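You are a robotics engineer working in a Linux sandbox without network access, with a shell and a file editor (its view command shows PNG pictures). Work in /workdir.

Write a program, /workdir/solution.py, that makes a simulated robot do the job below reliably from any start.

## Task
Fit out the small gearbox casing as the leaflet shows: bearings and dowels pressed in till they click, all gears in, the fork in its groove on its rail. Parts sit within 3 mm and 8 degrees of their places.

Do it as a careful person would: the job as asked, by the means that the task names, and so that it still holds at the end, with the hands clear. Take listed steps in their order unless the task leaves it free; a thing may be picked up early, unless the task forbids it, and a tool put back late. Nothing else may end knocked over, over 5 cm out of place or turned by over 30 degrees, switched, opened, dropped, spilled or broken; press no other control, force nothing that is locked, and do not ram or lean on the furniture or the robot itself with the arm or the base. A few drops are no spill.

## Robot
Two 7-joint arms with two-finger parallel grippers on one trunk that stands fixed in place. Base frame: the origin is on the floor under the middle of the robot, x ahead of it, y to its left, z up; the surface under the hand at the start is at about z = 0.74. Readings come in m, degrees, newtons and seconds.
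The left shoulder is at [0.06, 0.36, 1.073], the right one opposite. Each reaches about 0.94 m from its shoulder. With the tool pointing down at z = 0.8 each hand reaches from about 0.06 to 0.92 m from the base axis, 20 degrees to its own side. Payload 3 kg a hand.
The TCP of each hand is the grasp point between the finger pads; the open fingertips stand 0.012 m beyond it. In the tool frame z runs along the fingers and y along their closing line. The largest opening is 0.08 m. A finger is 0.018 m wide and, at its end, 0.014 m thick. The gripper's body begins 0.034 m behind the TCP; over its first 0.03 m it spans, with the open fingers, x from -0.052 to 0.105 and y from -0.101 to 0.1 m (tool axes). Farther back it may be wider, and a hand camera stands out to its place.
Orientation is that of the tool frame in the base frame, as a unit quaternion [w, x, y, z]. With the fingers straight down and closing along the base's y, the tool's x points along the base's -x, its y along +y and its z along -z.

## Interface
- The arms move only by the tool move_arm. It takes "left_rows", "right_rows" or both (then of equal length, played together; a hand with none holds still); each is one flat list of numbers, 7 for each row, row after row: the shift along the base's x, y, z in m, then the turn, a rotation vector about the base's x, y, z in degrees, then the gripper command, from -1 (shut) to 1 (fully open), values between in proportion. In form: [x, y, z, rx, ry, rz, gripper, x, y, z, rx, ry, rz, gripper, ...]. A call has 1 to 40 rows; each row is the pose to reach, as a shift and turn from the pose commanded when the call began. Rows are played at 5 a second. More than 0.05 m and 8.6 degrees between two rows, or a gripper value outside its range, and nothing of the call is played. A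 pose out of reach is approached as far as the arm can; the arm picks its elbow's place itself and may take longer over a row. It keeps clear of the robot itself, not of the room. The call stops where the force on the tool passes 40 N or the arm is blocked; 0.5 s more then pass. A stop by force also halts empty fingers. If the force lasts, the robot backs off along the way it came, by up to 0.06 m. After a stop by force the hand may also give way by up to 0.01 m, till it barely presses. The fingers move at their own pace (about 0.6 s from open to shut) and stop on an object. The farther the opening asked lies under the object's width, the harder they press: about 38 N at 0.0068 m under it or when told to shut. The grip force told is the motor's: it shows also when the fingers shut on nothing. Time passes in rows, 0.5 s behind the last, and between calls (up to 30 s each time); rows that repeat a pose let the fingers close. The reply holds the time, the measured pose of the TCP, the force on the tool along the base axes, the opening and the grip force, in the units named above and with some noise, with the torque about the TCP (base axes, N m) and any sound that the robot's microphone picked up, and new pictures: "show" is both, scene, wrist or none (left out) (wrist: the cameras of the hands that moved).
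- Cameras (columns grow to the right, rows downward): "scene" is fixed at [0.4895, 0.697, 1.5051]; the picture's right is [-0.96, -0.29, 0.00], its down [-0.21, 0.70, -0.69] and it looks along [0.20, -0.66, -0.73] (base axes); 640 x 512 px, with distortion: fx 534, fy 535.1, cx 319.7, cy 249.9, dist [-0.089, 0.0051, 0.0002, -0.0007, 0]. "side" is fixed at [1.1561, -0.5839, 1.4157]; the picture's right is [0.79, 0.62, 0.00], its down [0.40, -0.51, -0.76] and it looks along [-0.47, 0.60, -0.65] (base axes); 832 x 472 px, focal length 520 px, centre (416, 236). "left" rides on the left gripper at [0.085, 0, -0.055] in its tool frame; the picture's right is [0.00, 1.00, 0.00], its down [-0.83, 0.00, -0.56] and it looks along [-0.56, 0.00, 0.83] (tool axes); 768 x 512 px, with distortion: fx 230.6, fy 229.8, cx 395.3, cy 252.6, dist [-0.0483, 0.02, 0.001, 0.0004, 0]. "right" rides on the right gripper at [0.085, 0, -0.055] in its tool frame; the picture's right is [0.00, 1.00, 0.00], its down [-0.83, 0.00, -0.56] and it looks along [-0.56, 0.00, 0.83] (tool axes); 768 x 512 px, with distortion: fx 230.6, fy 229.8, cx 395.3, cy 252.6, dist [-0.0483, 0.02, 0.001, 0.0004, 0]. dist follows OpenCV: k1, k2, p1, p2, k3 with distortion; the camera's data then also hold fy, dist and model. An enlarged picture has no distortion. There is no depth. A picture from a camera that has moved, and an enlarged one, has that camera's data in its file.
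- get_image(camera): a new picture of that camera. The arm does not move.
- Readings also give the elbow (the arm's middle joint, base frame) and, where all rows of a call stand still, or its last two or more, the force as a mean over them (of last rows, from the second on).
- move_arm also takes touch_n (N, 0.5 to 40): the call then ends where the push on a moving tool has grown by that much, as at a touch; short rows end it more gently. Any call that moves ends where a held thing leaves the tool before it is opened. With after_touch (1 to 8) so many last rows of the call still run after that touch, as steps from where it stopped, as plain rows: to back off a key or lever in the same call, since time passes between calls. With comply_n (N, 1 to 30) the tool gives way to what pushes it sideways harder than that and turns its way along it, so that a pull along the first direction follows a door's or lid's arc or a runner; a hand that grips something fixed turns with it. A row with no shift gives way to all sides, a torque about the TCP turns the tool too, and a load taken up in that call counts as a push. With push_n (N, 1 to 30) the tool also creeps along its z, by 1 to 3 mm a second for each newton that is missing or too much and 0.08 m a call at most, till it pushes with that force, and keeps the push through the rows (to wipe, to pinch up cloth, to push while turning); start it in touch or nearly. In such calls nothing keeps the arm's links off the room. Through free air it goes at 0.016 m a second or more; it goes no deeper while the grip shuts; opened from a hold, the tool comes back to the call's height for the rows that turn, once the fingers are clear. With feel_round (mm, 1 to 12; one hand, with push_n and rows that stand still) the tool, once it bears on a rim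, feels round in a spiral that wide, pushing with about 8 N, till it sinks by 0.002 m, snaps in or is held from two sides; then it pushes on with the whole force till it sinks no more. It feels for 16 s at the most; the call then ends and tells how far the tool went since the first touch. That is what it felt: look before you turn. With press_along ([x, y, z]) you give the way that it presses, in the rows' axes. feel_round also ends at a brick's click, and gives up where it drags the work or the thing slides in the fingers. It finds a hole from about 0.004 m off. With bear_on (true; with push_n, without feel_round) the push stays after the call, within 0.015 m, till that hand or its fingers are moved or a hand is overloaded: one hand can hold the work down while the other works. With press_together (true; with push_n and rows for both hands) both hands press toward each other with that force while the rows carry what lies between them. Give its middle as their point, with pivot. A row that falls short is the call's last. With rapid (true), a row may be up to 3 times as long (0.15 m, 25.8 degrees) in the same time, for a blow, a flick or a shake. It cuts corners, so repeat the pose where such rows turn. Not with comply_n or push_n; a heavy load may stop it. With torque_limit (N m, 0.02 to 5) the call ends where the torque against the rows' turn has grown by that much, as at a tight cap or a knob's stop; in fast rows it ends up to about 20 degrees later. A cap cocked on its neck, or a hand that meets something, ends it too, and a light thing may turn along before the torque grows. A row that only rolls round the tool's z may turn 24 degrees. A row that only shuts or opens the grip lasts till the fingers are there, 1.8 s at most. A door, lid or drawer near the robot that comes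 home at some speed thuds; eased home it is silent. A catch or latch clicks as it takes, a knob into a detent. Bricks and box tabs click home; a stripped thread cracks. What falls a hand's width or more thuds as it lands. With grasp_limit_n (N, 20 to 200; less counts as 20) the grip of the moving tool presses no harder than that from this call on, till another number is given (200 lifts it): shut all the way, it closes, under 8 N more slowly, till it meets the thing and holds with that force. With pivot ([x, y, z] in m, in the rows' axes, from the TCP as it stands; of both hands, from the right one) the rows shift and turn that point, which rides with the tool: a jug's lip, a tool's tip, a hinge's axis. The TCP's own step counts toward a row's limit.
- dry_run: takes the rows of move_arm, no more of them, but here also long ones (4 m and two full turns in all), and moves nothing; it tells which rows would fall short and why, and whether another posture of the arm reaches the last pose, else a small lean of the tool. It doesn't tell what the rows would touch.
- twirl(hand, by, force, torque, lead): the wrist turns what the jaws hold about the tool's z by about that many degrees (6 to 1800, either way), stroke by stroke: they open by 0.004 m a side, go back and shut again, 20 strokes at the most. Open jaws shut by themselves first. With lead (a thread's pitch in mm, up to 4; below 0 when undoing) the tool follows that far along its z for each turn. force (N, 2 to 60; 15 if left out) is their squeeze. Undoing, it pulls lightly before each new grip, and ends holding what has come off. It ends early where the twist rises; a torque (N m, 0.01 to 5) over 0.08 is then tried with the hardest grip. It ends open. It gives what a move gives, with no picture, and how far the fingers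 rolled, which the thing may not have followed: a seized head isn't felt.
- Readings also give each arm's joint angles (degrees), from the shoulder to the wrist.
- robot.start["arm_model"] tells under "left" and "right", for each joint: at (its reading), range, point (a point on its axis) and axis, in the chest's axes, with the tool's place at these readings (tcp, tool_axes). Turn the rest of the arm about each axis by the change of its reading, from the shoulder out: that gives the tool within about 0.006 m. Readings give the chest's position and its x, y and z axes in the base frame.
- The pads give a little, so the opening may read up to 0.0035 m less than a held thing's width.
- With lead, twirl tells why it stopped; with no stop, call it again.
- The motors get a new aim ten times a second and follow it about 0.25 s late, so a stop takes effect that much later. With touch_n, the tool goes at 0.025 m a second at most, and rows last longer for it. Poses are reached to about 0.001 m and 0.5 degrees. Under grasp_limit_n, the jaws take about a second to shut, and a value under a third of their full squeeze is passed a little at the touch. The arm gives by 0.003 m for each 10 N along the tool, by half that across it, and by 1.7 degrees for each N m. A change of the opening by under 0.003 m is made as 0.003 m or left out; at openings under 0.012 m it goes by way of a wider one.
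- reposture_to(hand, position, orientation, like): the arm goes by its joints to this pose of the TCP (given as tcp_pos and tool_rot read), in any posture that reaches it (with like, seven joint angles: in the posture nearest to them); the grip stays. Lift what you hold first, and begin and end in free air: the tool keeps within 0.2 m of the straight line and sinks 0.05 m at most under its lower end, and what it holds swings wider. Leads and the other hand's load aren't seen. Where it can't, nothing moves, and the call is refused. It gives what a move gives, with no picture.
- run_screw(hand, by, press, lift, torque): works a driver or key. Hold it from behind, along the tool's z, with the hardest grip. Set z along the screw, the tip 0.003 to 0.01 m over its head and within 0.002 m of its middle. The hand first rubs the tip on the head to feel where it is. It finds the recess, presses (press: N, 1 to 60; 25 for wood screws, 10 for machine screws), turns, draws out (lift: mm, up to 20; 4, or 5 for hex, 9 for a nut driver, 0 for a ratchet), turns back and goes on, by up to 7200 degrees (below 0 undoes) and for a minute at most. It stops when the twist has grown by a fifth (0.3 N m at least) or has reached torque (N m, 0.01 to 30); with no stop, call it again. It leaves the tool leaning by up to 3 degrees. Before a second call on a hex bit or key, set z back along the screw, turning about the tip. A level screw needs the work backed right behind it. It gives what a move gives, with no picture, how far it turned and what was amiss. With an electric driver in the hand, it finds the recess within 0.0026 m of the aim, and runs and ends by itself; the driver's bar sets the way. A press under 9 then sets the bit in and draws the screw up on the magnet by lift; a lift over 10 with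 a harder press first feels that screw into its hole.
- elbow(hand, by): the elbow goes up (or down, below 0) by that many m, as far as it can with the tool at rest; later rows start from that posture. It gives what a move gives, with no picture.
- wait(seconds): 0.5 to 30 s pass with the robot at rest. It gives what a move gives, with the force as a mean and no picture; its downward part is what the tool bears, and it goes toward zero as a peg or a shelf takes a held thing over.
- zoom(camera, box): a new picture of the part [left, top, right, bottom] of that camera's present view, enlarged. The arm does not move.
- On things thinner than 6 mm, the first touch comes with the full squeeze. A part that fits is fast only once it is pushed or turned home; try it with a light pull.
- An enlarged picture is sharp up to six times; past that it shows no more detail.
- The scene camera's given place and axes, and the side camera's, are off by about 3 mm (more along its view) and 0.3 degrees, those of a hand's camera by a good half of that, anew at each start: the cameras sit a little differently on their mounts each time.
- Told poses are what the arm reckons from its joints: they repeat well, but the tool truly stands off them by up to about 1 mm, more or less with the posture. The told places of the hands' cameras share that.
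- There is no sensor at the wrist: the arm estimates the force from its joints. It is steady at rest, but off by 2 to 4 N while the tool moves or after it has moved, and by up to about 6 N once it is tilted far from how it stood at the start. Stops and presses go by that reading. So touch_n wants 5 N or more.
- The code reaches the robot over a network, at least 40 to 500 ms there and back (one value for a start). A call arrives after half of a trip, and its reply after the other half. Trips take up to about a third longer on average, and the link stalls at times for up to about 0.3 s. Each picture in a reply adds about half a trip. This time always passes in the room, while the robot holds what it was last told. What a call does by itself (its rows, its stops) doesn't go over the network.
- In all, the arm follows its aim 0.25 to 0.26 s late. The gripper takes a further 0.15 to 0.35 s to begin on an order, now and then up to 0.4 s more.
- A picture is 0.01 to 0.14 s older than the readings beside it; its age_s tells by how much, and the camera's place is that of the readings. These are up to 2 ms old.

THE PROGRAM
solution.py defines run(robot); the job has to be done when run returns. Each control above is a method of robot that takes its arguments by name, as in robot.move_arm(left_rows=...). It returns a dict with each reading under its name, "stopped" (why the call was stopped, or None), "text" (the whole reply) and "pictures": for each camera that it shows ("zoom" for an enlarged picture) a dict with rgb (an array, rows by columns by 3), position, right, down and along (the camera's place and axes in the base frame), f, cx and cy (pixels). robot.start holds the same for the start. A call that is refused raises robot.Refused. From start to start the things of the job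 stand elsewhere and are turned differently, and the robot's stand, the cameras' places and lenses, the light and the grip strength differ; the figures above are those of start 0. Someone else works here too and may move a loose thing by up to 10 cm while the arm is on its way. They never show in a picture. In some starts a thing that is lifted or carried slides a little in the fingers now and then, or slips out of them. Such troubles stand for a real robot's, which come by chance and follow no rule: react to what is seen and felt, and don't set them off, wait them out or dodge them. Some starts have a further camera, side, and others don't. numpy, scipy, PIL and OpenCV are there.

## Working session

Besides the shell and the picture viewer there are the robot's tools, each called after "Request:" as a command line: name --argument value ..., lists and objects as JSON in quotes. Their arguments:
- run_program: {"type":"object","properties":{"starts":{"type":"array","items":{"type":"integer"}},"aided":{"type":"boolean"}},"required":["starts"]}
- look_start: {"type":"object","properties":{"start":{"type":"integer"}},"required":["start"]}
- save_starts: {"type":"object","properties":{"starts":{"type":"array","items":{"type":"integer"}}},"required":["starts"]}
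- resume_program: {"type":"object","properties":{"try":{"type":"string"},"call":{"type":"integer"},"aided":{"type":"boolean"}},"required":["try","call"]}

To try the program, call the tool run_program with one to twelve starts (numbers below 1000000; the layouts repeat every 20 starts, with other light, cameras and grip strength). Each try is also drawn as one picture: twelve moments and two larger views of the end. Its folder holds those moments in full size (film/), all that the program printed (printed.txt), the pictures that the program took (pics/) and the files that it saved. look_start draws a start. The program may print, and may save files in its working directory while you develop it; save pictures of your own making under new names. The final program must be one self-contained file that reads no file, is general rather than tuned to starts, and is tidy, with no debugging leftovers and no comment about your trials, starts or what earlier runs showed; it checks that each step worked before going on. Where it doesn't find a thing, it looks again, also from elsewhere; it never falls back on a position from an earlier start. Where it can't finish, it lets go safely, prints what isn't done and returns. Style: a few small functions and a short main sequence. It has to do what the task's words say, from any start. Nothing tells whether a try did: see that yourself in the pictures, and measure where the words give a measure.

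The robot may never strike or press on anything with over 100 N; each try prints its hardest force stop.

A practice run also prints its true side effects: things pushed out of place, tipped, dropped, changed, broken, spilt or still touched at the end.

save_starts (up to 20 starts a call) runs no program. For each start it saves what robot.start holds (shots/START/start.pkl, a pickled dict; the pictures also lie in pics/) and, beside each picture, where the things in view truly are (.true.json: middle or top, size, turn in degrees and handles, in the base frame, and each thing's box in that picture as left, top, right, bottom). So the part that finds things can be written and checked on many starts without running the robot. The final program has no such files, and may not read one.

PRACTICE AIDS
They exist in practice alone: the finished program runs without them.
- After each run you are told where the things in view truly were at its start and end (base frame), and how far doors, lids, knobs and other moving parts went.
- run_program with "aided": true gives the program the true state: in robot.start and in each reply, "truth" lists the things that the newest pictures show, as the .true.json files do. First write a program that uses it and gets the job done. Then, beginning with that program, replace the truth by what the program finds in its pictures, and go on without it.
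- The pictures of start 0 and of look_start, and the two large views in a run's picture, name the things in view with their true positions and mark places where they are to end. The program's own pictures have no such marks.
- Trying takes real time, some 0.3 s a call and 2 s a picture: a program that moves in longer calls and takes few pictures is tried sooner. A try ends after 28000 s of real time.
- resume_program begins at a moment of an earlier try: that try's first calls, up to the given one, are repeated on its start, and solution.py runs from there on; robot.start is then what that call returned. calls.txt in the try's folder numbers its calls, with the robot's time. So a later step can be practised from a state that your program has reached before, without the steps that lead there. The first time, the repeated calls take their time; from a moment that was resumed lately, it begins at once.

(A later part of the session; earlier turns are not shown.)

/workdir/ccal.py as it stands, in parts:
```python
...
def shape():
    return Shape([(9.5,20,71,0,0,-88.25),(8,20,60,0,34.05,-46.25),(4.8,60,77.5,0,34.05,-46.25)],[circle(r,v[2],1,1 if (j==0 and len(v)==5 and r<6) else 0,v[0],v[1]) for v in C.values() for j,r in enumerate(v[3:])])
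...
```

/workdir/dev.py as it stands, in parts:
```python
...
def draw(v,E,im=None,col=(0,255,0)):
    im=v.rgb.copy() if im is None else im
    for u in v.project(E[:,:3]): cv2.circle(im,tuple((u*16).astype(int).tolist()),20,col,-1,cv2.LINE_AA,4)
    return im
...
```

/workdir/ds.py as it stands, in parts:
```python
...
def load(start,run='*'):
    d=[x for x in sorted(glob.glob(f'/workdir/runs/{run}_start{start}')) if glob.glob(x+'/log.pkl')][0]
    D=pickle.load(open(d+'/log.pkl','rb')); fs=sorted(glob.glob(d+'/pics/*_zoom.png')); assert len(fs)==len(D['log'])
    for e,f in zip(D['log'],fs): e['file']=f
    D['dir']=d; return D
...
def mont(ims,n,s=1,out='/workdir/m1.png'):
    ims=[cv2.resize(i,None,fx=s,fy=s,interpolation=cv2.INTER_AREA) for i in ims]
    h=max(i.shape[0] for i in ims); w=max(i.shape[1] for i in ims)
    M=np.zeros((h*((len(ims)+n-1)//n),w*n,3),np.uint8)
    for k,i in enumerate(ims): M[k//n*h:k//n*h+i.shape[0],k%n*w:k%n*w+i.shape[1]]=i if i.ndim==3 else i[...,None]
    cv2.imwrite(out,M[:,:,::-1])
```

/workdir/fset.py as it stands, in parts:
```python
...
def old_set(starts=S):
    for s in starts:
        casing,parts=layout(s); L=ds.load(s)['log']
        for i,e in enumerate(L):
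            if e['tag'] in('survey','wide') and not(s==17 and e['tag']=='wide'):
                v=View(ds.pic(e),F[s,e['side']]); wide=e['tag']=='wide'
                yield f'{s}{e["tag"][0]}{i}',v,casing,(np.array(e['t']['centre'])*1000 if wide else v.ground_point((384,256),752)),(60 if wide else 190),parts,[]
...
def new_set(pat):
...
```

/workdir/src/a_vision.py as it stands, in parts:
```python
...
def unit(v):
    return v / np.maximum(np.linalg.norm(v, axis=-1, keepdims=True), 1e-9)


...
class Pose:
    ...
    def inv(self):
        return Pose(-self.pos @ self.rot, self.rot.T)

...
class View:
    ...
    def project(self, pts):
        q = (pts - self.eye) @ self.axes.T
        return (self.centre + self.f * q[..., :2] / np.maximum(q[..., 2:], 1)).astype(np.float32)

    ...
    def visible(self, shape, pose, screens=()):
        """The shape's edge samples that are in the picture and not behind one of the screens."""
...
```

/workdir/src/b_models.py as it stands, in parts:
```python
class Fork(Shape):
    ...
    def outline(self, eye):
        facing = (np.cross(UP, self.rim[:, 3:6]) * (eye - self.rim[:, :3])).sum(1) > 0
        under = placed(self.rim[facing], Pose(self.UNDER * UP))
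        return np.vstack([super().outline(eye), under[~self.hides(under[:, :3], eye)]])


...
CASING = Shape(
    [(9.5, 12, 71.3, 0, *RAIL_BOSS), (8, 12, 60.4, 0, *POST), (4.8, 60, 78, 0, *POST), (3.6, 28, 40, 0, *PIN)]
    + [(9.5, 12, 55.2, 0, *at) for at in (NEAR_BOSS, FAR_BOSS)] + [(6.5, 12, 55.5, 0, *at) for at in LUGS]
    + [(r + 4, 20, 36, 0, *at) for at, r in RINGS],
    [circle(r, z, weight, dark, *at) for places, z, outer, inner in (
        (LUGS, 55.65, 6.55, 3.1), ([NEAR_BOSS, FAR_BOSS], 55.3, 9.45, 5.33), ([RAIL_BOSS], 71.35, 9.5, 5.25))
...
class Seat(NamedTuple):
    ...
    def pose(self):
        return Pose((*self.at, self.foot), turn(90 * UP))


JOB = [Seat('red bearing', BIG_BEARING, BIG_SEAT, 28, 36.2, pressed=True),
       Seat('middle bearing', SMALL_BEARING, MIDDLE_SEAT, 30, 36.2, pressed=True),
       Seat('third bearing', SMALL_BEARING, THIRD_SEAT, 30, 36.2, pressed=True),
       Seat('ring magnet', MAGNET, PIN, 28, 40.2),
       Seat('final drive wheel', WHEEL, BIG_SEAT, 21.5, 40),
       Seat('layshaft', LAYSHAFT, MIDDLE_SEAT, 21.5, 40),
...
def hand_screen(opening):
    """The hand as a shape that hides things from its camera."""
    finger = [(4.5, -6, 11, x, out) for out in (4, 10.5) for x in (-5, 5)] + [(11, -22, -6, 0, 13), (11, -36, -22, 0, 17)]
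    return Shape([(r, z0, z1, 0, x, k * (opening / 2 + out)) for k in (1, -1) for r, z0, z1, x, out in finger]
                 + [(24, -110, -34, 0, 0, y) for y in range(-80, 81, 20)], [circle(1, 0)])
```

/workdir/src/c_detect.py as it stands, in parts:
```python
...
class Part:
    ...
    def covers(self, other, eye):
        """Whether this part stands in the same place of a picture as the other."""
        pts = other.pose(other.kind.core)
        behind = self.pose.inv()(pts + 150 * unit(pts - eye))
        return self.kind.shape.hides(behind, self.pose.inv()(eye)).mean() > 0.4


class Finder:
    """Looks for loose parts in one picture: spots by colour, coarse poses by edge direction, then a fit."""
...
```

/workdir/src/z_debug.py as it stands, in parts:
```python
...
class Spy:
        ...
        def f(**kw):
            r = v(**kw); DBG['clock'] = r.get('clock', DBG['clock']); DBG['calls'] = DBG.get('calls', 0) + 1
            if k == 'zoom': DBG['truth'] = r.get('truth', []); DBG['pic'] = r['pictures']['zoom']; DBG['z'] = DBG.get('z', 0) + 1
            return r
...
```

```bash
cd /workdir && grep -v " pic " runs/012_start19/log.txt | cut -c1-220 | tail -120; cat runs/013_start19/printed.txt | tail -40
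```

```text
  299 plan 0.4 r pick(y-0 t0) place(y-0 t0) -> final drive wheel contact 15.5
  305 close final drive wheel 0.88 (0.05 -0.18 0.34) 0.62
  305    part est (379.7 262.5 787.1) tilt 0.00 low -0.66 est-true (0.66 -0.49 0.07) true tilt 0.00
  305 plan 0.3 r pick(y-0 t0) place(y-0 t0) -> final drive wheel contact 15.5
  314    mv r 7 touch_n at (379.4 262.5 817.2) err (-0.26 -0.01 -0.37) 0.26 F (1.00 -2.00 0.60) w 23.90 
  320 hold 0.57 shift (0.10 -0.25 0.42) rot (-0.08 0.12 -0.20) w 17.30
  320    hand est (525.8 5.7 860.4) tilt 0.32 low 64.62 est-true (0.83 -0.30 0.40) true tilt 0.00
  320 refit (-0.27 0.17 -0.20) -0.18 0.04 0.48
  327    mv r 9 touch_n at (525.4 6.5 854.9) err (-0.04 -0.26 -0.54) 0.32 F (0.40 -0.50 -5.6) w 17.30 
  327 hold 0.77 shift (0.35 -0.13 -0.29) rot (0.00 0.31 -0.21) w 17.30
  327    hand est (526.1 5.9 824.7) tilt 0.41 low 29.14 est-true (1.05 -1.06 -0.29) true tilt 0.00
  327 refit (0.22 -0.15 -0.04) -0.19 0.03 0.48
  332    over est (526.6 6.4 817.7) tilt 0.16 low 22.20
  336    mv r 12 touch_n at (525.0 7.1 828.0) err (-0.26 0.20 0.32) 0.27 F (1.80 -2.80 -6.8) w 17.30 
  336 depth (-0.26 0.20 0.82) 0.50
  339 check final drive wheel 0.98 (-0.23 0.47 -1.32) 0.47
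  339    check est (525.8 6.7 795.7) tilt 0.47 low 0.09 est-true (0.79 -0.25 -1.32) true tilt 0.00
  339 ===== layshaft
  349 seen layshaft 0.98 (13.0 170.8 65.3) t1
  349 plan 0.4 l pick(y-0 t1) place(y-0 t0) -> layshaft contact 15.5
  353 close layshaft 0.83 (0.11 0.34 -0.00) 1.06
  353    part est (539.0 125.5 791.4) tilt 0.00 low -19.07 est-true (-0.98 0.55 0.43) true tilt 0.00
  353 plan 0.3 l pick(y0 t0) place(y-0 t0) -> layshaft contact 16.0
  362    mv l 7 touch_n at (538.7 125.6 823.8) err (-0.32 0.05 -0.13) 0.26 F (-0.20 -0.20 -1.50) w 20.30 
  367 hold 0.77 shift (0.03 0.18 0.18) rot (-0.06 -0.25 -0.06) w 13.70
  367    hand est (525.6 -45.4 862.7) tilt 0.38 low 65.18 est-true (-1.43 0.63 -0.29) true tilt 1.00
  367 refit (-1.40 1.34 -0.07) 0.21 0.11 0.54
  375    mv l 9 touch_n at (523.9 -44.4 859.5) err (-0.32 0.03 -0.21) 0.43 F (0.60 -1.80 -3.60) w 13.70 
  375 hold 0.93 shift (0.14 0.04 0.19) rot (-0.03 -0.38 -0.00) w 13.70
  375    hand est (524.5 -44.0 827.4) tilt 0.49 low 29.92 est-true (-0.55 1.01 0.40) true tilt 0.00
  375 refit (0.01 -0.02 0.05) 0.21 0.12 0.57
  380    over est (523.5 -44.1 821.3) tilt 0.16 low 23.79
  383    mv l 12 touch_n at (524.0 -44.6 831.3) err (-0.13 -0.24 -0.28) 0.13 F (-0.20 -0.80 -4.50) w 13.70 
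  383 depth (-0.13 -0.24 0.22) 0.50
  386 check layshaft 1.02 (-0.20 -0.08 -0.77) 0.83
  386    check est (524.0 -44.4 798.2) tilt 0.84 low 0.66 est-true (-0.97 0.56 -0.78) true tilt 0.00
  386 ===== reverse gear
  397 seen reverse gear 1.04 (51.2 -176.8 25.1) t1; dowel 0.82 (77.3 -265.7 16.4) t89
  397 plan 0.7 r pick(y-0 t1) place(y105 t0) -> reverse gear contact 8.5
  400 close reverse gear 0.90 (0.03 0.09 -0.64) 0.37
  400    part est (575.9 -220.7 758.7) tilt 0.00 low 0.19 est-true (0.90 -0.68 0.66) true tilt 0.00
  400 plan 0.7 r pick(y-0 t0) place(y105 t0) -> reverse gear contact 8.5
  409    mv r 6 touch_n at (575.8 -220.8 767.6) err (-0.10 -0.12 0.94) 0.26 F (0.00 -1.30 1.10) w 40.00 
  417 hold 0.63 shift (-0.15 -0.19 -0.14) rot (0.04 -0.51 0.27) w 32.20
  417    hand est (558.3 -90.3 870.0) tilt 0.57 low 103.37 est-true (0.34 -0.27 1.02) true tilt 0.00
  417 refit (1.61 -1.35 0.20) -0.23 0.06 0.53
  424    mv r 9 touch_n at (559.8 -91.7 845.1) err (-0.27 -0.02 0.54) 0.17 F (-0.10 0.50 1.60) w 32.20 
  424 hold 0.68 shift (-0.05 -0.00 -0.30) rot (0.02 -0.01 -0.00) w 32.20
  424    hand est (560.0 -91.7 835.5) tilt 0.20 low 68.79 est-true (0.98 0.31 0.52) true tilt 0.00
  424 refit (-0.05 0.04 -0.14) -0.24 0.06 0.50
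  430    over est (560.4 -91.8 828.2) tilt 0.20 low 61.63
  433    mv r 12 touch_n at (559.5 -90.9 817.3) err (-0.52 0.69 0.08) 0.57 F (0.20 -1.10 0.40) w 32.20 
  433 depth (-0.52 0.69 0.58) 0.50
  436 check reverse gear 0.97 (-0.13 0.29 0.66) 0.18
  436    check est (559.9 -91.8 807.8) tilt 0.27 low 41.19 est-true (0.92 -0.79 0.80) true tilt 0.00
  436 ===== drive shaft
  446 seen drive shaft 1.17 (-32.5 330.4 74.3) t1
  446 plan 0.5 l pick(y-0 t1) place(y-0 t0) -> drive shaft contact 16.5
  449 close drive shaft 1.09 (0.08 0.16 0.13) 0.14
  449    part est (494.9 285.4 790.2) tilt 0.00 low -0.33 est-true (-1.05 0.45 0.21) true tilt 0.00
  449 plan 0.4 l pick(y-0 t0) place(y-0 t0) -> drive shaft contact 16.5
  458    mv l 7 touch_n at (494.7 285.7 833.2) err (-0.25 0.25 0.49) 0.16 F (2.30 -0.10 -0.60) w 21.20 
  466 hold 0.90 shift (-0.23 0.30 0.03) rot (0.14 -0.57 -0.02) w 14.20
  466    hand est (526.1 -91.5 875.7) tilt 0.62 low 65.15 est-true (-0.91 0.47 -0.25) true tilt 0.00
  466 refit (-1.55 1.18 -0.22) 0.20 0.06 0.52
  473    mv l 8 touch_n at (525.3 -90.1 883.4) err (0.54 0.40 0.02) 0.35 F (-0.20 -0.90 -4.10) w 14.20 
  473 hold 0.97 shift (-0.04 -0.25 0.69) rot (-0.20 -0.07 -0.02) w 14.20
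  473    hand est (525.3 -90.3 841.0) tilt 0.41 low 30.65 est-true (-0.75 0.66 0.03) true tilt 1.00
  473 refit (-0.07 -0.26 -0.03) 0.21 0.12 0.54
  478    over est (525.2 -90.6 832.9) tilt 0.02 low 22.62
  482    mv l 12 touch_n at (524.6 -91.3 855.6) err (-0.14 -0.33 0.95) 0.34 F (3.30 0.50 -4.10) w 14.20 
  482 depth (-0.14 -0.33 1.45) 0.50
  485 check drive shaft 1.18 (-0.14 -0.53 -0.70) 0.00
  485    check est (524.3 -90.5 811.1) tilt 0.17 low 0.77 est-true (-0.68 0.47 -0.91) true tilt 0.00
  485 ===== selector fork
  494 seen selector fork 0.98 (-66.4 -357.6 16.1) t17; dowel 0.68 (-14.5 -286.7 16.6) t93
  494 plan 1.4 r pick(y48 t7) place(y-75 t20) -> selector fork contact 12.0
  497 close selector fork 0.72 (0.31 0.43 0.66) 17.51
  497    part est (456.2 -404.1 750.5) tilt 16.90 low 0.61 est-true (0.19 -1.06 -0.54) true tilt 18.00
  497 plan 1.2 r pick(y49 t6) place(y-75 t20) -> selector fork contact 14.0
  506    mv r 7 touch_n at (469.6 -394.8 766.7) err (0.03 0.08 -0.42) 0.43 F (1.70 -0.10 1.40) w 26.60 
  514 hold 0.52 shift (0.19 0.05 0.84) rot (0.01 -0.97 1.36) w 20.30
  514    hand est (524.3 -140.8 877.7) tilt 1.01 low 104.93 est-true (2.31 -0.80 -0.29) true tilt 1.00
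  514 refit (1.29 -1.03 -0.03) -0.17 0.18 0.42
  522    mv r 8 touch_n at (526.1 -161.7 853.6) err (-0.01 0.13 0.69) 0.23 F (1.20 -1.50 -0.30) w 20.30 
  522 hold 0.54 shift (-0.27 -0.04 -0.44) rot (0.04 0.10 1.18) w 20.30
  522    hand est (525.7 -141.1 843.1) tilt 0.32 low 70.09 est-true (1.66 -0.13 0.12) true tilt 1.00
  522 refit (-0.13 -0.06 0.14) -0.18 0.15 0.48
  534    mv r 15 touch_n at (526.0 -134.1 838.0) err (0.04 0.04 0.11) 0.50 F (0.80 -0.90 -0.40) w 20.30 
  541 check selector fork 0.90 (0.59 0.12 -0.18) 1.49
  541    check est (525.8 -113.2 825.4) tilt 1.48 low 52.59 est-true (0.84 -0.18 -0.62) true tilt 2.00
  541 ===== selector rail
  548 seen selector rail 0.80 (-95.4 159.7 100.0) t1
  548 plan 0.4 r pick(y0 t1) place(y-0 t0) -> selector rail contact 14.0
  551 close selector rail 0.81 (0.36 0.12 1.12) 0.25
  551    part est (430.7 114.7 797.7) tilt 0.00 low -19.21 est-true (0.73 -0.28 0.69) true tilt 0.00
  551 plan 0.3 r pick(y0 t0) place(y-0 t0) -> selector rail contact 14.5
  560    mv r 7 touch_n at (430.9 114.6 838.5) err (0.17 -0.12 -0.19) 0.33 F (0.50 0.90 0.60) w 15.50 
  565 hold 0.85 shift (0.14 -0.45 -0.12) rot (-0.23 -0.21 -0.53) w 9.00
  565    hand est (526.1 -134.4 929.7) tilt 0.47 low 125.74 est-true (0.12 -0.36 0.68) true tilt 0.00
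  565 refit (-0.43 -0.11 -0.15) -0.25 0.03 0.42
  573    mv r 9 touch_n at (525.2 -133.7 935.9) err (-0.18 -0.39 0.12) 0.05 F (1.20 -0.80 0.90) w 9.00 
  573 hold 0.95 shift (0.10 0.04 0.15) rot (0.28 0.19 -0.18) w 9.00
  573    hand est (525.2 -134.1 895.0) tilt 0.14 low 91.23 est-true (0.22 -1.05 1.03) true tilt 0.00
  573 refit (0.26 -0.06 0.14) -0.25 0.05 0.43
  578    over est (526.1 -133.7 887.0) tilt 0.32 low 83.12
  582    mv r 18 touch_n at (525.1 -132.8 892.8) err (-0.66 0.08 0.69) 0.31 F (0.10 -0.20 1.50) w 9.00 
  586    mv r 14 touch_n at (526.2 -132.4 866.4) err (0.68 0.31 0.14) 0.51 F (1.50 -2.00 1.20) w 9.00 
  586 depth (0.68 0.31 0.64) 0.50
  589 check selector rail 0.77 (0.68 1.42 0.30) 0.00
  589    check est (525.8 -133.5 825.2) tilt 0.76 low 21.24 est-true (0.84 -0.54 8.2) true tilt 1.00
  589 ===== far dowel
  601 seen 
  612 seen dowel 0.89 (77.7 -263.9 16.9) t93
  612 plan 5.0 r pick(y150 t7) place(y-75 t80) -> near boss contact 12.5
  620 close dowel 1.24 (0.88 -0.23 0.82) 90.46
  620    part est (602.8 -309.8 757.1) tilt 90.00 low 0.35 est-true (0.83 -0.79 0.14) true tilt 90.00
  620 plan 4.8 r pick(y152 t5) place(y-75 t85) -> near boss contact 12.0
  630    mv r 7 touch_n at (610.1 -313.0 765.5) err (0.22 0.46 0.17) 0.41 F (1.00 -1.30 2.20) w 16.00 
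  638    mv r 6  at (472.3 -156.9 866.7) err (0.55 0.59 23.3) 0.41 F (-1.00 5.2 4.80) w 8.50 stopped in row 6 (right hand): the force on the tool passed its limit at 40 N (the readings are from after the stop); the comma
start [ 490.4 -179.1  882. ] [ 80.2  21.  111.1] [1.9, -0.2, -0.5] [-48.4, 40.2, 47.1, 130.8, 53.1, 67.8, -155.1] [0.2691, -0.505, 1.278] None
[0. 0. 0. 0.] [[   3.   29.   -6.  128.   73.   92. -165.]
 [   2.   33.   -4.  127.   73.   91. -168.]
 [  -0.   38.   -2.  124.   73.   89. -170.]
 [  -2.   43.    0.  122.   72.   87. -171.]]
0 [ 490.  -178.3  870.4] [ 80.   21.1 111.2] [-1.7, 2.8, 0.5] [-47.5, 42.0, 46.1, 130.2, 52.4, 67.0, -155.7] [0.2751, -0.507, 1.2699] None
1 [ 490.3 -178.5  857.5] [ 80.   21.1 111.2] [1.5, 3.2, 1.7] [-46.6, 43.9, 45.0, 129.4, 51.7, 66.1, -156.4] [0.2819, -0.51, 1.26] None
2 [ 489.7 -177.3  851.8] [ 79.6  20.9 111.1] [0.2, 3.0, 0.2] [-46.1, 44.5, 44.6, 129.2, 51.5, 65.3, -156.6] [0.2841, -0.509, 1.257] stopped in row 4 (right hand): the force on the tool changed by as much as was asked; the commanded pose now lies on the row's line, as far along as the tool got
(0, 0, 0) [0. 0. 0. 0. 0. 0.] [-0.71  0.44  0.23]
(0, 0, 0) [0. 0. 0. 0. 0. 0.] [-0.71  0.34  0.23]
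(0, 0, 0) [0. 0. 0. 0. 0. 0.] [-0.71  0.44  0.23]
(0.5, 0, 0) [-0.5  0.   0.   0.   0.   0. ] [-0.71  0.44  0.23]
(0.5, 0, 0) [-0.1  0.4 -0.1  0.   0.   0. ] [-0.61  0.04  0.03]
(0.5, 0, 0) [-0.6  0.4  0.   0.   0.   0. ] [-0.61  0.14  0.03]
(0, 0, -10) [-0.6  0.   0.1  0.   0.   0. ] [-0.51  0.64  0.03]
(0, 0, -10) [-0.6  0.2 -0.3  0.   0.   0. ] [-0.61  0.44  0.43]
(0, 0, 0) [-0.7  0.2 -0.3  0.   0.   0. ] [-0.51  0.44  0.43]
(0, 0, 0) [-0.7  0.2 -0.3  0.   0.   0. ] [-0.51  0.44  0.43]
(0, 0, 10) [-0.7 -0.1 -0.2  0.   0.   0. ] [-0.61  0.34  0.13]
(0, 0, 10) [-0.5  0.2  0.1  0.   0.   0. ] [-0.81  0.24 -0.07]
(0, 0, -6) [-0.5 -0.2  0.3  0.   0.   0. ] [-0.61  0.64  0.23]
(0, 0, -6) [-0.4 -0.2 -0.1  0.   0.   0. ] [-0.81  0.54  0.63]
(0, -0.5, 0) [-0.4  0.3  0.1  0.   0.   0. ] [-0.81  0.54  0.53]
(0, -0.5, 0) [-0.2  0.1  0.1  0.   0.   0. ] [-0.41  0.44  0.23]
(0, 0, 0) [-0.2  0.1  0.2  0.   0.   0. ] [-0.41  0.44  0.23]
wait [-0.2  0.1  0.2  0.   0.   0. ]
wait [-0.2  0.1  0.2  0.   0.   0. ]
wait [-0.2  0.1  0.2  0.   0.   0. ]
```

View /workdir/start0/pics/000_scene.png

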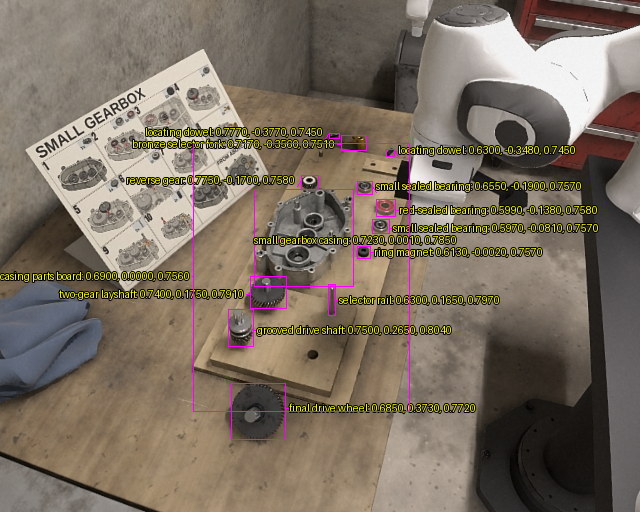

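```bash
cd /workdir && python - <<'E'
import pickle,numpy as np
L=pickle.load(open('runs/010_start0/log.pkl','rb'))
print(L.keys())
e=L['log'][12]; print({k:(v if k!='truth' else '..') for k,v in e.items() if k not in('rgb',)})
E
head -c 1500 runs/012_start19/calls.txt; ls runs/012_start19 | head -30; cat tarm.py; cat ds.py
```

```text
dict_keys(['log', 'B', 'parts'])
{'tag': 'near', 'side': 'right', 'w': 0.05, 't': {'name': 'bronze selector fork', 'centre': [0.717, -0.356, 0.751], 'size': [0.061, 0.04, 0.028], 'yaw': 147.0, 'tilt': 18, 'foot_top_z': [0.728, 0.773]}, 'q': [5.6, 36.2, -5.7, 102.4, 5.2, 41.6, -2.9], 'P': {'position': array([ 0.6312, -0.3562,  0.8946]), 'right': array([3.0e-04, 1.0e+00, 1.2e-03]), 'down': array([ 0.8272, -0.0009,  0.5619]), 'along': array([ 0.5619,  0.0009, -0.8272]), 'f': 863.2, 'cx': 383.5, 'cy': 311.4, 'age_s': 0.018}}
1 0.3 s get_image
2 0.8 s get_image
3 1.4 s zoom
4 1.9 s zoom
5 4.4 s move_arm
6 6.2 s move_arm
7 6.6 s zoom
8 11.9 s move_arm
9 12.3 s zoom
10 16.5 s move_arm
11 18.4 s move_arm
12 18.8 s zoom
13 22.3 s move_arm
14 22.7 s zoom
15 27.8 s move_arm
16 28.1 s zoom
17 32.8 s move_arm
18 33.1 s zoom
19 43.3 s move_arm
20 43.6 s zoom
21 54.0 s move_arm
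22 55.2 s move_arm
23 57.3 s move_arm
24 57.7 s zoom
25 66.8 s move_arm
26 69.5 s move_arm
27 69.9 s zoom
28 73.6 s move_arm
29 74.0 s zoom
30 78.0 s move_arm
31 78.4 s zoom
32 82.2 s move_arm
33 82.6 s zoom
34 84.5 s move_arm
35 86.2 s move_arm
36 87.4 s move_arm
37 88.7 s move_arm
38 90.8 s move_arm
39 92.9 s move_arm
40 97.0 s move_arm
41 97.4 s zoom
42 98.0 s zoom
43 99.5 s move_arm
44 100.8 s move_arm
45 102.1 s move_arm
46 104.8 s move_arm
47 105.2 s zoom
48 105.7 s zoom
49 107.2 s move_arm
50 108.5 s move_arm
51 109.9 s move_arm
52 111.9 s move_arm
53 117.0 s move_arm
54 118.5 s move_arm
55 120.1 s move_arm
56 120.6 s zoom
57 122.7 s move_arm
58 124.6 s move_arm
59 126.1 s move_arm
60 127.5 s move_arm
61 128.7 s move_arm
62 130.6 s move_arm
63 132.2 s move_arm
64 133.5 s move_arm
65 137.3 s move_arm
66 139.3 s move_arm
67 139.7 s zoom
68 144.1 s move_arm
69 148.7 s move_arm
70 150.1 s move_arm
71 150.6 s zoom
72 152.3 s move_arm
73 154.0 s move_arm
74 155.3 s move_arm
75 156.6 s move_arm
76 158.8 s move_arm
77 160.5 s move_arm
78 164.2 s move_arm
79 164.7 s zoom
80 165.3 s zoom
81 166.9 s move_arm
82 168.2 s move_arm
83 169.5 calls.txt
d001_casing.jpg
d002_seen.jpg
d003_seen.jpg
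d004_seen.jpg
d005_seen.jpg
d006_seen.jpg
d007_seen.jpg
d008_seen.jpg
d009_seen.jpg
d010_seen.jpg
d011_close.jpg
d012_hand.jpg
d013_casing.jpg
d014_hand.jpg
d015_casing.jpg
d016_check.jpg
d017_seen.jpg
d018_close.jpg
d019_hand.jpg
d020_casing.jpg
d021_hand.jpg
d022_casing.jpg
d023_check.jpg
d024_seen.jpg
d025_close.jpg
d026_hand.jpg
d027_casing.jpg
d028_hand.jpg
d029_casing.jpg
exec(open('/workdir/dev.py').read())
import time
def note(*a): print(*[np.round(x,2) if not isinstance(x,str) else x for x in a])
class R:
    def __init__(s,n): s.start=pickle.load(open(f'shots/{n}/start.pkl','rb'))
    def get_image(s,camera): return {'pictures':{camera:pickle.load(open('shots/0/start.pkl','rb'))['pictures'][camera]}}
    def zoom(s,**k): return {'pictures':{'zoom':s.P}}
if __name__=='__main__':
  for s in S:
    r=R(s); A={k:Arm(r,k) for k in('left','right')}; L=ds.load(s)['log']
    for e in L:
        if e['tag']=='fingers': r.P=ds.pic(e); print(s,F[s,e['side']].round(2),end=' '); A[e['side']].calibrate()
  for side in A:
    E_=[e for e in L if e['side']==side and e['tag'] in('near','casing')]; P=[View(ds.pic(e)).tool for e in E_]
    t=time.time(); st=A[side].strain(P); print(time.time()-t)
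    for e,p,q,x in list(zip(E_,P,A[side].angles,st))[::2]: print(p.pos.round(),np.round(e['q']),q.round(),x.round(2))
import glob,pickle,cv2,numpy as np
def load(start,run='*'):
    d=[x for x in sorted(glob.glob(f'/workdir/runs/{run}_start{start}')) if glob.glob(x+'/log.pkl')][0]
    D=pickle.load(open(d+'/log.pkl','rb')); fs=sorted(glob.glob(d+'/pics/*_zoom.png')); assert len(fs)==len(D['log'])
    for e,f in zip(D['log'],fs): e['file']=f
    D['dir']=d; return D
def pic(e):
    P=dict(e['P']); P['rgb']=cv2.imread(e['file'])[:,:,::-1].copy(); return P
def mont(ims,n,s=1,out='/workdir/m1.png'):
    ims=[cv2.resize(i,None,fx=s,fy=s,interpolation=cv2.INTER_AREA) for i in ims]
    h=max(i.shape[0] for i in ims); w=max(i.shape[1] for i in ims)
    M=np.zeros((h*((len(ims)+n-1)//n),w*n,3),np.uint8)
    for k,i in enumerate(ims): M[k//n*h:k//n*h+i.shape[0],k%n*w:k%n*w+i.shape[1]]=i if i.ndim==3 else i[...,None]
    cv2.imwrite(out,M[:,:,::-1])
```

```bash
cd /workdir && grep -h " plan " runs/012_start1[49]/log.txt | awk 'NR%2==0' | cut -c1-120; grep -v " pic " runs/012_start14/log.txt | cut -c1-200 | sed -n 1,75p
```

```text
   70 plan 1.6 r pick(y30 t0) place(y75 t0) -> red bearing contact 4.5
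  120 plan 1.4 r pick(y-0 t0) place(y60 t0) -> middle bearing contact 3.5
  170 plan 1.8 r pick(y-0 t0) place(y45 t0) -> third bearing contact 3.5
  218 plan 1.1 r pick(y0 t0) place(y-0 t0) -> ring magnet contact 6.0
  256 plan 0.3 l pick(y-0 t0) place(y-0 t0) -> final drive wheel contact 16.0
  296 plan 0.3 l pick(y-0 t0) place(y0 t0) -> layshaft contact 15.5
  338 plan 0.7 r pick(y-0 t0) place(y105 t0) -> reverse gear contact 8.5
  383 plan 2.1 l pick(y31 t20) place(y-195 t65) -> drive shaft contact 16.0
  438 plan 0.9 r pick(y64 t5) place(y-75 t20) -> selector fork contact 15.5
  498 plan 0.4 r pick(y0 t0) place(y-0 t0) -> selector rail contact 14.0
   78 plan 1.6 r pick(y15 t1) place(y75 t0) -> red bearing contact 5.0
  139 plan 1.8 l pick(y-0 t1) place(y-60 t0) -> middle bearing contact 3.5
  203 plan 2.0 r pick(y-0 t9) place(y-45 t10) -> third bearing contact 4.0
  258 plan 1.2 r pick(y1 t6) place(y-0 t10) -> ring magnet contact 6.5
  299 plan 0.4 r pick(y-0 t0) place(y-0 t0) -> final drive wheel contact 15.5
  349 plan 0.4 l pick(y-0 t1) place(y-0 t0) -> layshaft contact 15.5
  397 plan 0.7 r pick(y-0 t1) place(y105 t0) -> reverse gear contact 8.5
  446 plan 0.5 l pick(y-0 t1) place(y-0 t0) -> drive shaft contact 16.5
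  494 plan 1.4 r pick(y48 t7) place(y-75 t20) -> selector fork contact 12.0
  548 plan 0.4 r pick(y0 t1) place(y-0 t0) -> selector rail contact 14.0
  612 plan 5.0 r pick(y150 t7) place(y-75 t80) -> near boss contact 12.5
    0 calib left (0.73 0.04 -1.79) (0.77 0.80)
    0 calib right (0.04 -0.18 1.57) (0.82 0.83)
    6 casing (624.2 -44.4 739.8) 0.08 0.62
   11 refit (0.44 0.42 0.22) 0.08 0.04 0.60
   18 seen red bearing 1.00 (-14.5 -176.2 22.1) t0; small bearing 1.01 (-70.5 -170.8 20.3) t1; selector fork 1.01 (-76.0 -361.7 13.4) t16; small bearing 0.93 (-124.8 -195.5 20.9) t1; dowel 0.83 (75.3 
   22 seen small bearing 0.97 (-71.8 -172.0 20.0) t2; selector fork 1.00 (-77.6 -362.9 16.1) t18; small bearing 0.94 (-126.0 -196.6 21.0) t2; dowel 1.08 (73.4 -389.6 4.66) t85; dowel 0.82 (-46.5 -92.0
   28 seen small bearing 1.01 (-73.0 -172.3 20.7) t1; small bearing 1.01 (-127.2 -197.0 21.1) t1; red bearing 0.93 (-16.8 -177.9 22.2) t1; reverse gear 0.90 (69.4 -168.5 23.9) t1; ring magnet 0.95 (-1
   34 seen layshaft 0.86 (16.6 166.5 62.8) t1; selector rail 1.04 (-94.7 157.8 99.4) t1; ring magnet 0.96 (-124.7 31.1 21.1) t2; layshaft 0.71 (-65.7 329.6 51.5) t20; dowel 0.69 (80.0 77.0 21.2) t3
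   44 seen final drive wheel 0.95 (-66.1 350.5 35.9) t0; layshaft 0.91 (16.6 169.1 64.3) t1; selector rail 0.87 (-94.2 158.3 99.7) t0
   49 seen final drive wheel 1.06 (-65.9 350.0 35.5) t0; drive shaft 0.86 (80.4 496.1 17.2) t86
   49 ===== red bearing
   65 seen red bearing 0.93 (-15.6 -177.0 21.4) t2; small bearing 0.90 (-71.8 -171.5 21.4) t0; dowel 0.89 (-2.13 -298.1 16.8) t96; dowel 0.68 (-53.9 -91.1 23.2) t91
   65 plan 1.7 r pick(y30 t2) place(y75 t0) -> red bearing contact 4.5
   70 close red bearing 1.15 (0.01 -0.09 1.67) 0.17
   70    part est (609.1 -221.1 758.1) tilt 0.00 low 0.88 est-true (-0.88 -1.14 0.06) true tilt 0.00
   70 plan 1.6 r pick(y30 t0) place(y75 t0) -> red bearing contact 4.5
   77    mv r 7 touch_n at (609.3 -220.8 769.6) err (0.18 0.34 0.04) 0.67 F (0.10 1.80 -0.40) w 46.00 
   83 hold 0.98 shift (-0.10 -0.04 -0.20) rot (-0.03 0.15 0.04) w 39.00
   83    hand est (624.7 8.3 826.9) tilt 0.38 low 61.54 est-true (-0.27 -1.71 -0.14) true tilt 0.00
   83 refit (-0.40 -2.10 -0.41) -0.28 0.01 0.48
   89    mv r 8 touch_n at (624.8 6.2 804.0) err (0.51 0.00 0.28) 0.23 F (-0.70 1.10 0.50) w 39.00 
   89 hold 1.02 shift (0.03 0.18 0.42) rot (-0.01 0.03 0.06) w 39.00
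   89    hand est (624.6 5.9 792.5) tilt 0.04 low 27.69 est-true (-0.41 -1.06 0.47) true tilt 0.00
   89 refit (0.27 -0.21 0.35) -0.42 0.04 0.56
   94    over est (624.6 6.0 785.3) tilt 0.04 low 20.14
   96    mv r 6 touch_n at (624.7 5.9 789.4) err (-0.01 -0.01 0.69) 0.07 F (-1.40 3.50 -0.60) w 39.00 
   96 depth (-0.01 -0.01 3.95) 3.26
   99 check red bearing 1.21 (0.16 -0.17 1.10) 0.16
   99    check est (624.8 5.6 775.0) tilt 0.18 low 9.83 est-true (-0.24 -1.35 0.03) true tilt 0.00
  108    mv r 5 touch_n at (623.8 5.8 793.4) err (-0.70 0.15 -0.03) 0.28 F (0.50 1.80 0.30) w 0.00 
  111    mv r 12 push_n at (624.0 6.2 792.1) err (0.20 0.40 -1.30) 0.16 F (-11.9 -7.4 29.4) w 0.00 heard: snap
  111 press (-0.50 0.55 0.17) True
  112    mv r 2  at (624.6 5.5 806.9) err (0.10 -0.15 -15.0) 0.00 F (2.00 1.30 -1.80) w 0.00 
  112 ===== middle bearing
  117 seen small bearing 1.08 (-69.7 -170.8 20.8) t0; small bearing 1.04 (-123.7 -195.7 20.2) t1
  117 plan 1.5 r pick(y-0 t1) place(y60 t0) -> middle bearing contact 3.5
  120 close small bearing 1.19 (0.31 -0.03 0.82) 0.21
  120    part est (498.8 -241.1 757.4) tilt 0.00 low 1.16 est-true (-1.23 -1.10 0.39) true tilt 0.00
  120 plan 1.4 r pick(y-0 t0) place(y60 t0) -> middle bearing contact 3.5
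  128    mv r 7 touch_n at (498.9 -241.7 768.4) err (0.13 -0.60 -0.49) 0.16 F (0.60 -0.50 0.50) w 38.40 
  134 hold 0.98 shift (0.10 -0.01 -0.36) rot (-0.07 0.44 0.11) w 30.80
  134    hand est (624.4 -46.0 825.8) tilt 0.31 low 61.51 est-true (-0.56 -1.03 -0.17) true tilt 1.00
  134 refit (0.29 0.23 -0.42) -0.39 0.01 0.54
  140    mv r 9 touch_n at (624.2 -45.8 801.8) err (-0.26 0.20 -0.58) 0.32 F (1.10 2.00 0.20) w 30.80 
  140 hold 0.99 shift (0.02 -0.27 0.01) rot (-0.08 0.07 0.01) w 30.80
  140    hand est (624.4 -46.1 790.1) tilt 0.40 low 26.23 est-true (-0.61 -1.06 0.13) true tilt 1.00
  140 refit (0.24 0.02 0.05) -0.39 0.09 0.54
  144    over est (624.6 -45.8 784.2) tilt 0.33 low 20.32
  146    mv r 5 touch_n at (624.2 -45.8 789.2) err (-0.24 0.06 0.78) 0.59 F (1.10 1.90 1.50) w 30.80 
  146 depth (-0.24 0.06 2.98) 2.20
  149 check middle bearing 1.26 (0.24 0.22 1.25) 0.00
  149    check est (624.6 -45.7 775.8) tilt 0.00 low 11.88 est-true (-0.38 -0.74 -0.20) true tilt 0.00
  158    mv r 5 touch_n at (624.8 -46.1 793.6) err (0.14 -0.04 0.55) 0.00 F (1.20 1.30 2.70) w 0.00 
  161    mv r 12 push_n at (624.9 -46.1 792.2) err (0.10 0.00 -1.40) 0.16 F (-9.0 -5.6 30.7) w 0.00 heard: snap
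  161 press (0.24 -0.04 0.65) True
  162    mv r 2  at (624.4 -46.1 808.2) err (-0.26 -0.04 -13.4) 0.00 F (0.30 0.50 -0.20) w 0.00 
  162 ===== third bearing
  167 seen small bearing 0.99 (-70.4 -170.3 20.5) t1; dowel 0.69 (0.26 -296.2 16.8) t93
  167 plan 1.8 r pick(y-0 t1) place(y45 t0) -> third bearing contact 3.5
  170 close small bearing 1.20 (0.37 -0.29 0.97) 0.23
  170    part est (552.9 -216.1 757.5) tilt 0.00 low 1.66 est-true (-1.13 -1.11 0.51) true tilt 0.00
  170 plan 1.8 r pick(y-0 t0) place(y45 t0) -> third bearing contact 3.5
  177    mv r 6 touch_n at (552.7 -216.0 769.1) err (-0.17 0.11 0.09) 0.39 F (1.40 2.10 1.10) w 37.60 
  182 hold 0.88 shift (-0.28 -0.47 -0.42) rot (-0.02 0.46 0.60) w 30.00
  182    hand est (624.5 -91.7 825.0) tilt 0.21 low 61.07 est-true (-0.52 -1.66 -0.02) true tilt 1.00
  182 refit (0.25 -0.06 0.11) -0.39 0.05 0.54
  189    mv r 8 touch_n at (624.0 -91.6 802.9) err (-0.39 0.16 -0.08) 0.36 F (0.40 -0.30 1.20) w 30.00 
  189 hold 1.00 shift (0.06 -0.00 -0.03) rot (0.06 0.06 -0.01) w 30.00
  189    hand est (624.2 -92.1 790.8) tilt 0.41 low 26.68 est-true (-0.81 -1.06 -0.24) true tilt 1.00
  189 refit (-0.07 0.00 0.06) -0.37 0.09 0.55
  193    over est (624.5 -92.0 783.1) tilt 0.16 low 18.99
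  194    mv r 5 touch_n at (624.4 -91.6 789.2) err (0.14 0.19 0.74) 0.22 F (0.10 0.30 0.60) w 30.00 
  194 depth (0.14 0.19 2.34) 1.60
  198 check third bearing 1.29 (0.18 0.31 1.08) 0.19
  198    check est (624.5 -91.9 775.8) tilt 0.21 low 11.73 est-true (-0.54 -0.87 -0.20) true tilt 0.00
```

```bash
cd /workdir && cat > feval.py <<'E'
from fset import *
import multiprocessing as mp, itertools
def visible_share(v,p,casing,others):
    k=p.kind; n0=len(k.shape.outline(p.pose.inv()(v.eye)))
    scr=[(hand_screen(80),v.tool),(CASING,casing)]+[(o.kind.shape,o.pose) for o in others if o is not p]
    return len(v.visible(k.shape,p.pose,scr))/n0
def one(job):
    out=[]
    for tag,v,casing,t,rad,parts,fitted in (old_set([job]) if isinstance(job,int) else new_set(job)):
        t0=time.process_time()
        done=[s for s in JOB if any(f.kind is s.kind and np.linalg.norm((f.middle-casing(s.pose.pos))[:2])<25 for f in fitted)]
        kinds={s.kind for s in JOB if s not in done}
        seen=Finder(v,casing).parts(kinds,t,rad,False)
        seen=[p for p in seen if not any(o.covers(p,v.eye) for o in fitted)]
        dt=time.process_time()-t0; used=set(); res=[]
        for p in parts:
            m=[s for s in seen if s.kind is p.kind and np.linalg.norm(np.cross(s.middle-p.middle,unit(p.middle-v.eye)))<7]
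            used|={id(s) for s in m}
            if np.linalg.norm((p.middle-t)[:2])<rad-25 and visible_share(v,p,casing,parts+fitted)>.93 and p.kind in kinds:
                ok=bool(m) and abs(m[0].pose.tilt-p.pose.tilt)<20 or bool(m) and p.kind.two_way and abs(180-m[0].pose.tilt-p.pose.tilt)<20
                res.append(('hit' if ok else 'pose' if m else 'miss',p.kind.name,m[0].score if m else 0,v.project(p.middle),np.linalg.norm(m[0].middle-p.middle) if m else 0))
        res+=[('false',s.kind.name,s.score,v.project(s.middle),casing.inv()(s.middle)) for s in seen if id(s) not in used]
        crops=[]
        for r in res:
            if r[0]!='hit':
                u=r[3].astype(int); im=v.rgb.copy()
                for s in seen: draw(v,v.visible(s.kind.shape,s.pose)[::3],im)
                c=cv2.getRectSubPix(im,(150,150),tuple(map(float,u))); cv2.putText(c,f'{tag[-14:]}',(2,12),0,.42,(255,255,0),1,cv2.LINE_AA); cv2.putText(c,f'{r[0]} {r[1][:9]} {r[2]:.2f}',(2,145),0,.42,(255,255,0),1,cv2.LINE_AA); crops.append((r[0],c))
        out.append((tag,res,dt,crops))
    return out
if __name__=='__main__':
    cv2.setNumThreads(1)
    jobs=[int(a) if a.isdigit() else a for a in sys.argv[1:]] or list(S)+[os.path.basename(d) for d in sorted(glob.glob('runs/012*'))]
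    with mp.Pool(2) as P: R_=list(itertools.chain(*P.map(one,jobs,1)))
    pickle.dump(R_,open('feval.pkl','wb'))
    allr=[r for _,res,_,_ in R_ for r in res]
    print(len(R_),'views, cpu/view %.2f'%np.mean([r[2] for r in R_]))
    for k in KINDS:
        g=lambda w:[r for r in allr if r[0]==w and r[1]==k.name]
        h=[r[2] for r in g('hit')] or [0]; f=sorted([r[2] for r in g('false')],reverse=True)
        print('%-18s hit %3d pose %2d miss %2d false %2d | score min %.2f p10 %.2f med %.2f err90 %.1f | false'%(k.name,len(g('hit')),len(g('pose')),len(g('miss')),len(f),min(h),np.percentile(h,10),np.median(h),np.percentile([r[4] for r in g('hit')] or [0],90)),np.round(f[:6],2))
    for w,o in((('miss','pose'),'m1.png'),(('false',),'m2.png')):
        c=[c for r in R_ for k,c in r[3] if k in w][:60]
        if c: ds.mont(c,10,1,'/workdir/'+o)
E
export OMP_NUM_THREADS=1 OPENBLAS_NUM_THREADS=1; time python feval.py
```

```text
285 views, cpu/view 0.91
red bearing        hit  38 pose  1 miss 10 false  0 | score min 0.67 p10 0.83 med 0.96 err90 3.0 | false []
small bearing      hit  94 pose  0 miss  1 false  1 | score min 0.72 p10 0.89 med 0.99 err90 2.7 | false [0.68]
ring magnet        hit  47 pose  8 miss  0 false 10 | score min 0.80 p10 0.90 med 0.96 err90 2.1 | false [0.81 0.81 0.78 0.7  0.7  0.68]
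final drive wheel  hit  39 pose  0 miss  1 false  0 | score min 0.90 p10 0.93 med 1.03 err90 2.8 | false []
layshaft           hit  51 pose  0 miss  0 false  4 | score min 0.79 p10 0.86 med 0.96 err90 3.6 | false [0.87 0.8  0.75 0.7 ]
reverse gear       hit  31 pose  0 miss  8 false  0 | score min 0.66 p10 0.72 med 1.03 err90 2.2 | false []
drive shaft        hit  32 pose  0 miss  5 false  2 | score min 0.71 p10 0.75 med 1.06 err90 4.2 | false [0.86 0.66]
selector fork      hit  32 pose  0 miss  6 false  0 | score min 0.76 p10 0.82 med 0.97 err90 3.7 | false []
selector rail      hit  50 pose  0 miss 15 false 14 | score min 0.72 p10 0.79 med 0.92 err90 2.9 | false [1.42 1.27 1.24 1.15 1.12 0.98]
dowel              hit  69 pose  6 miss 11 false 31 | score min 0.67 p10 0.74 med 0.96 err90 3.0 | false [0.86 0.85 0.82 0.79 0.77 0.77]
real	2m19.776s
user	4m23.156s
sys	0m1.306s
```

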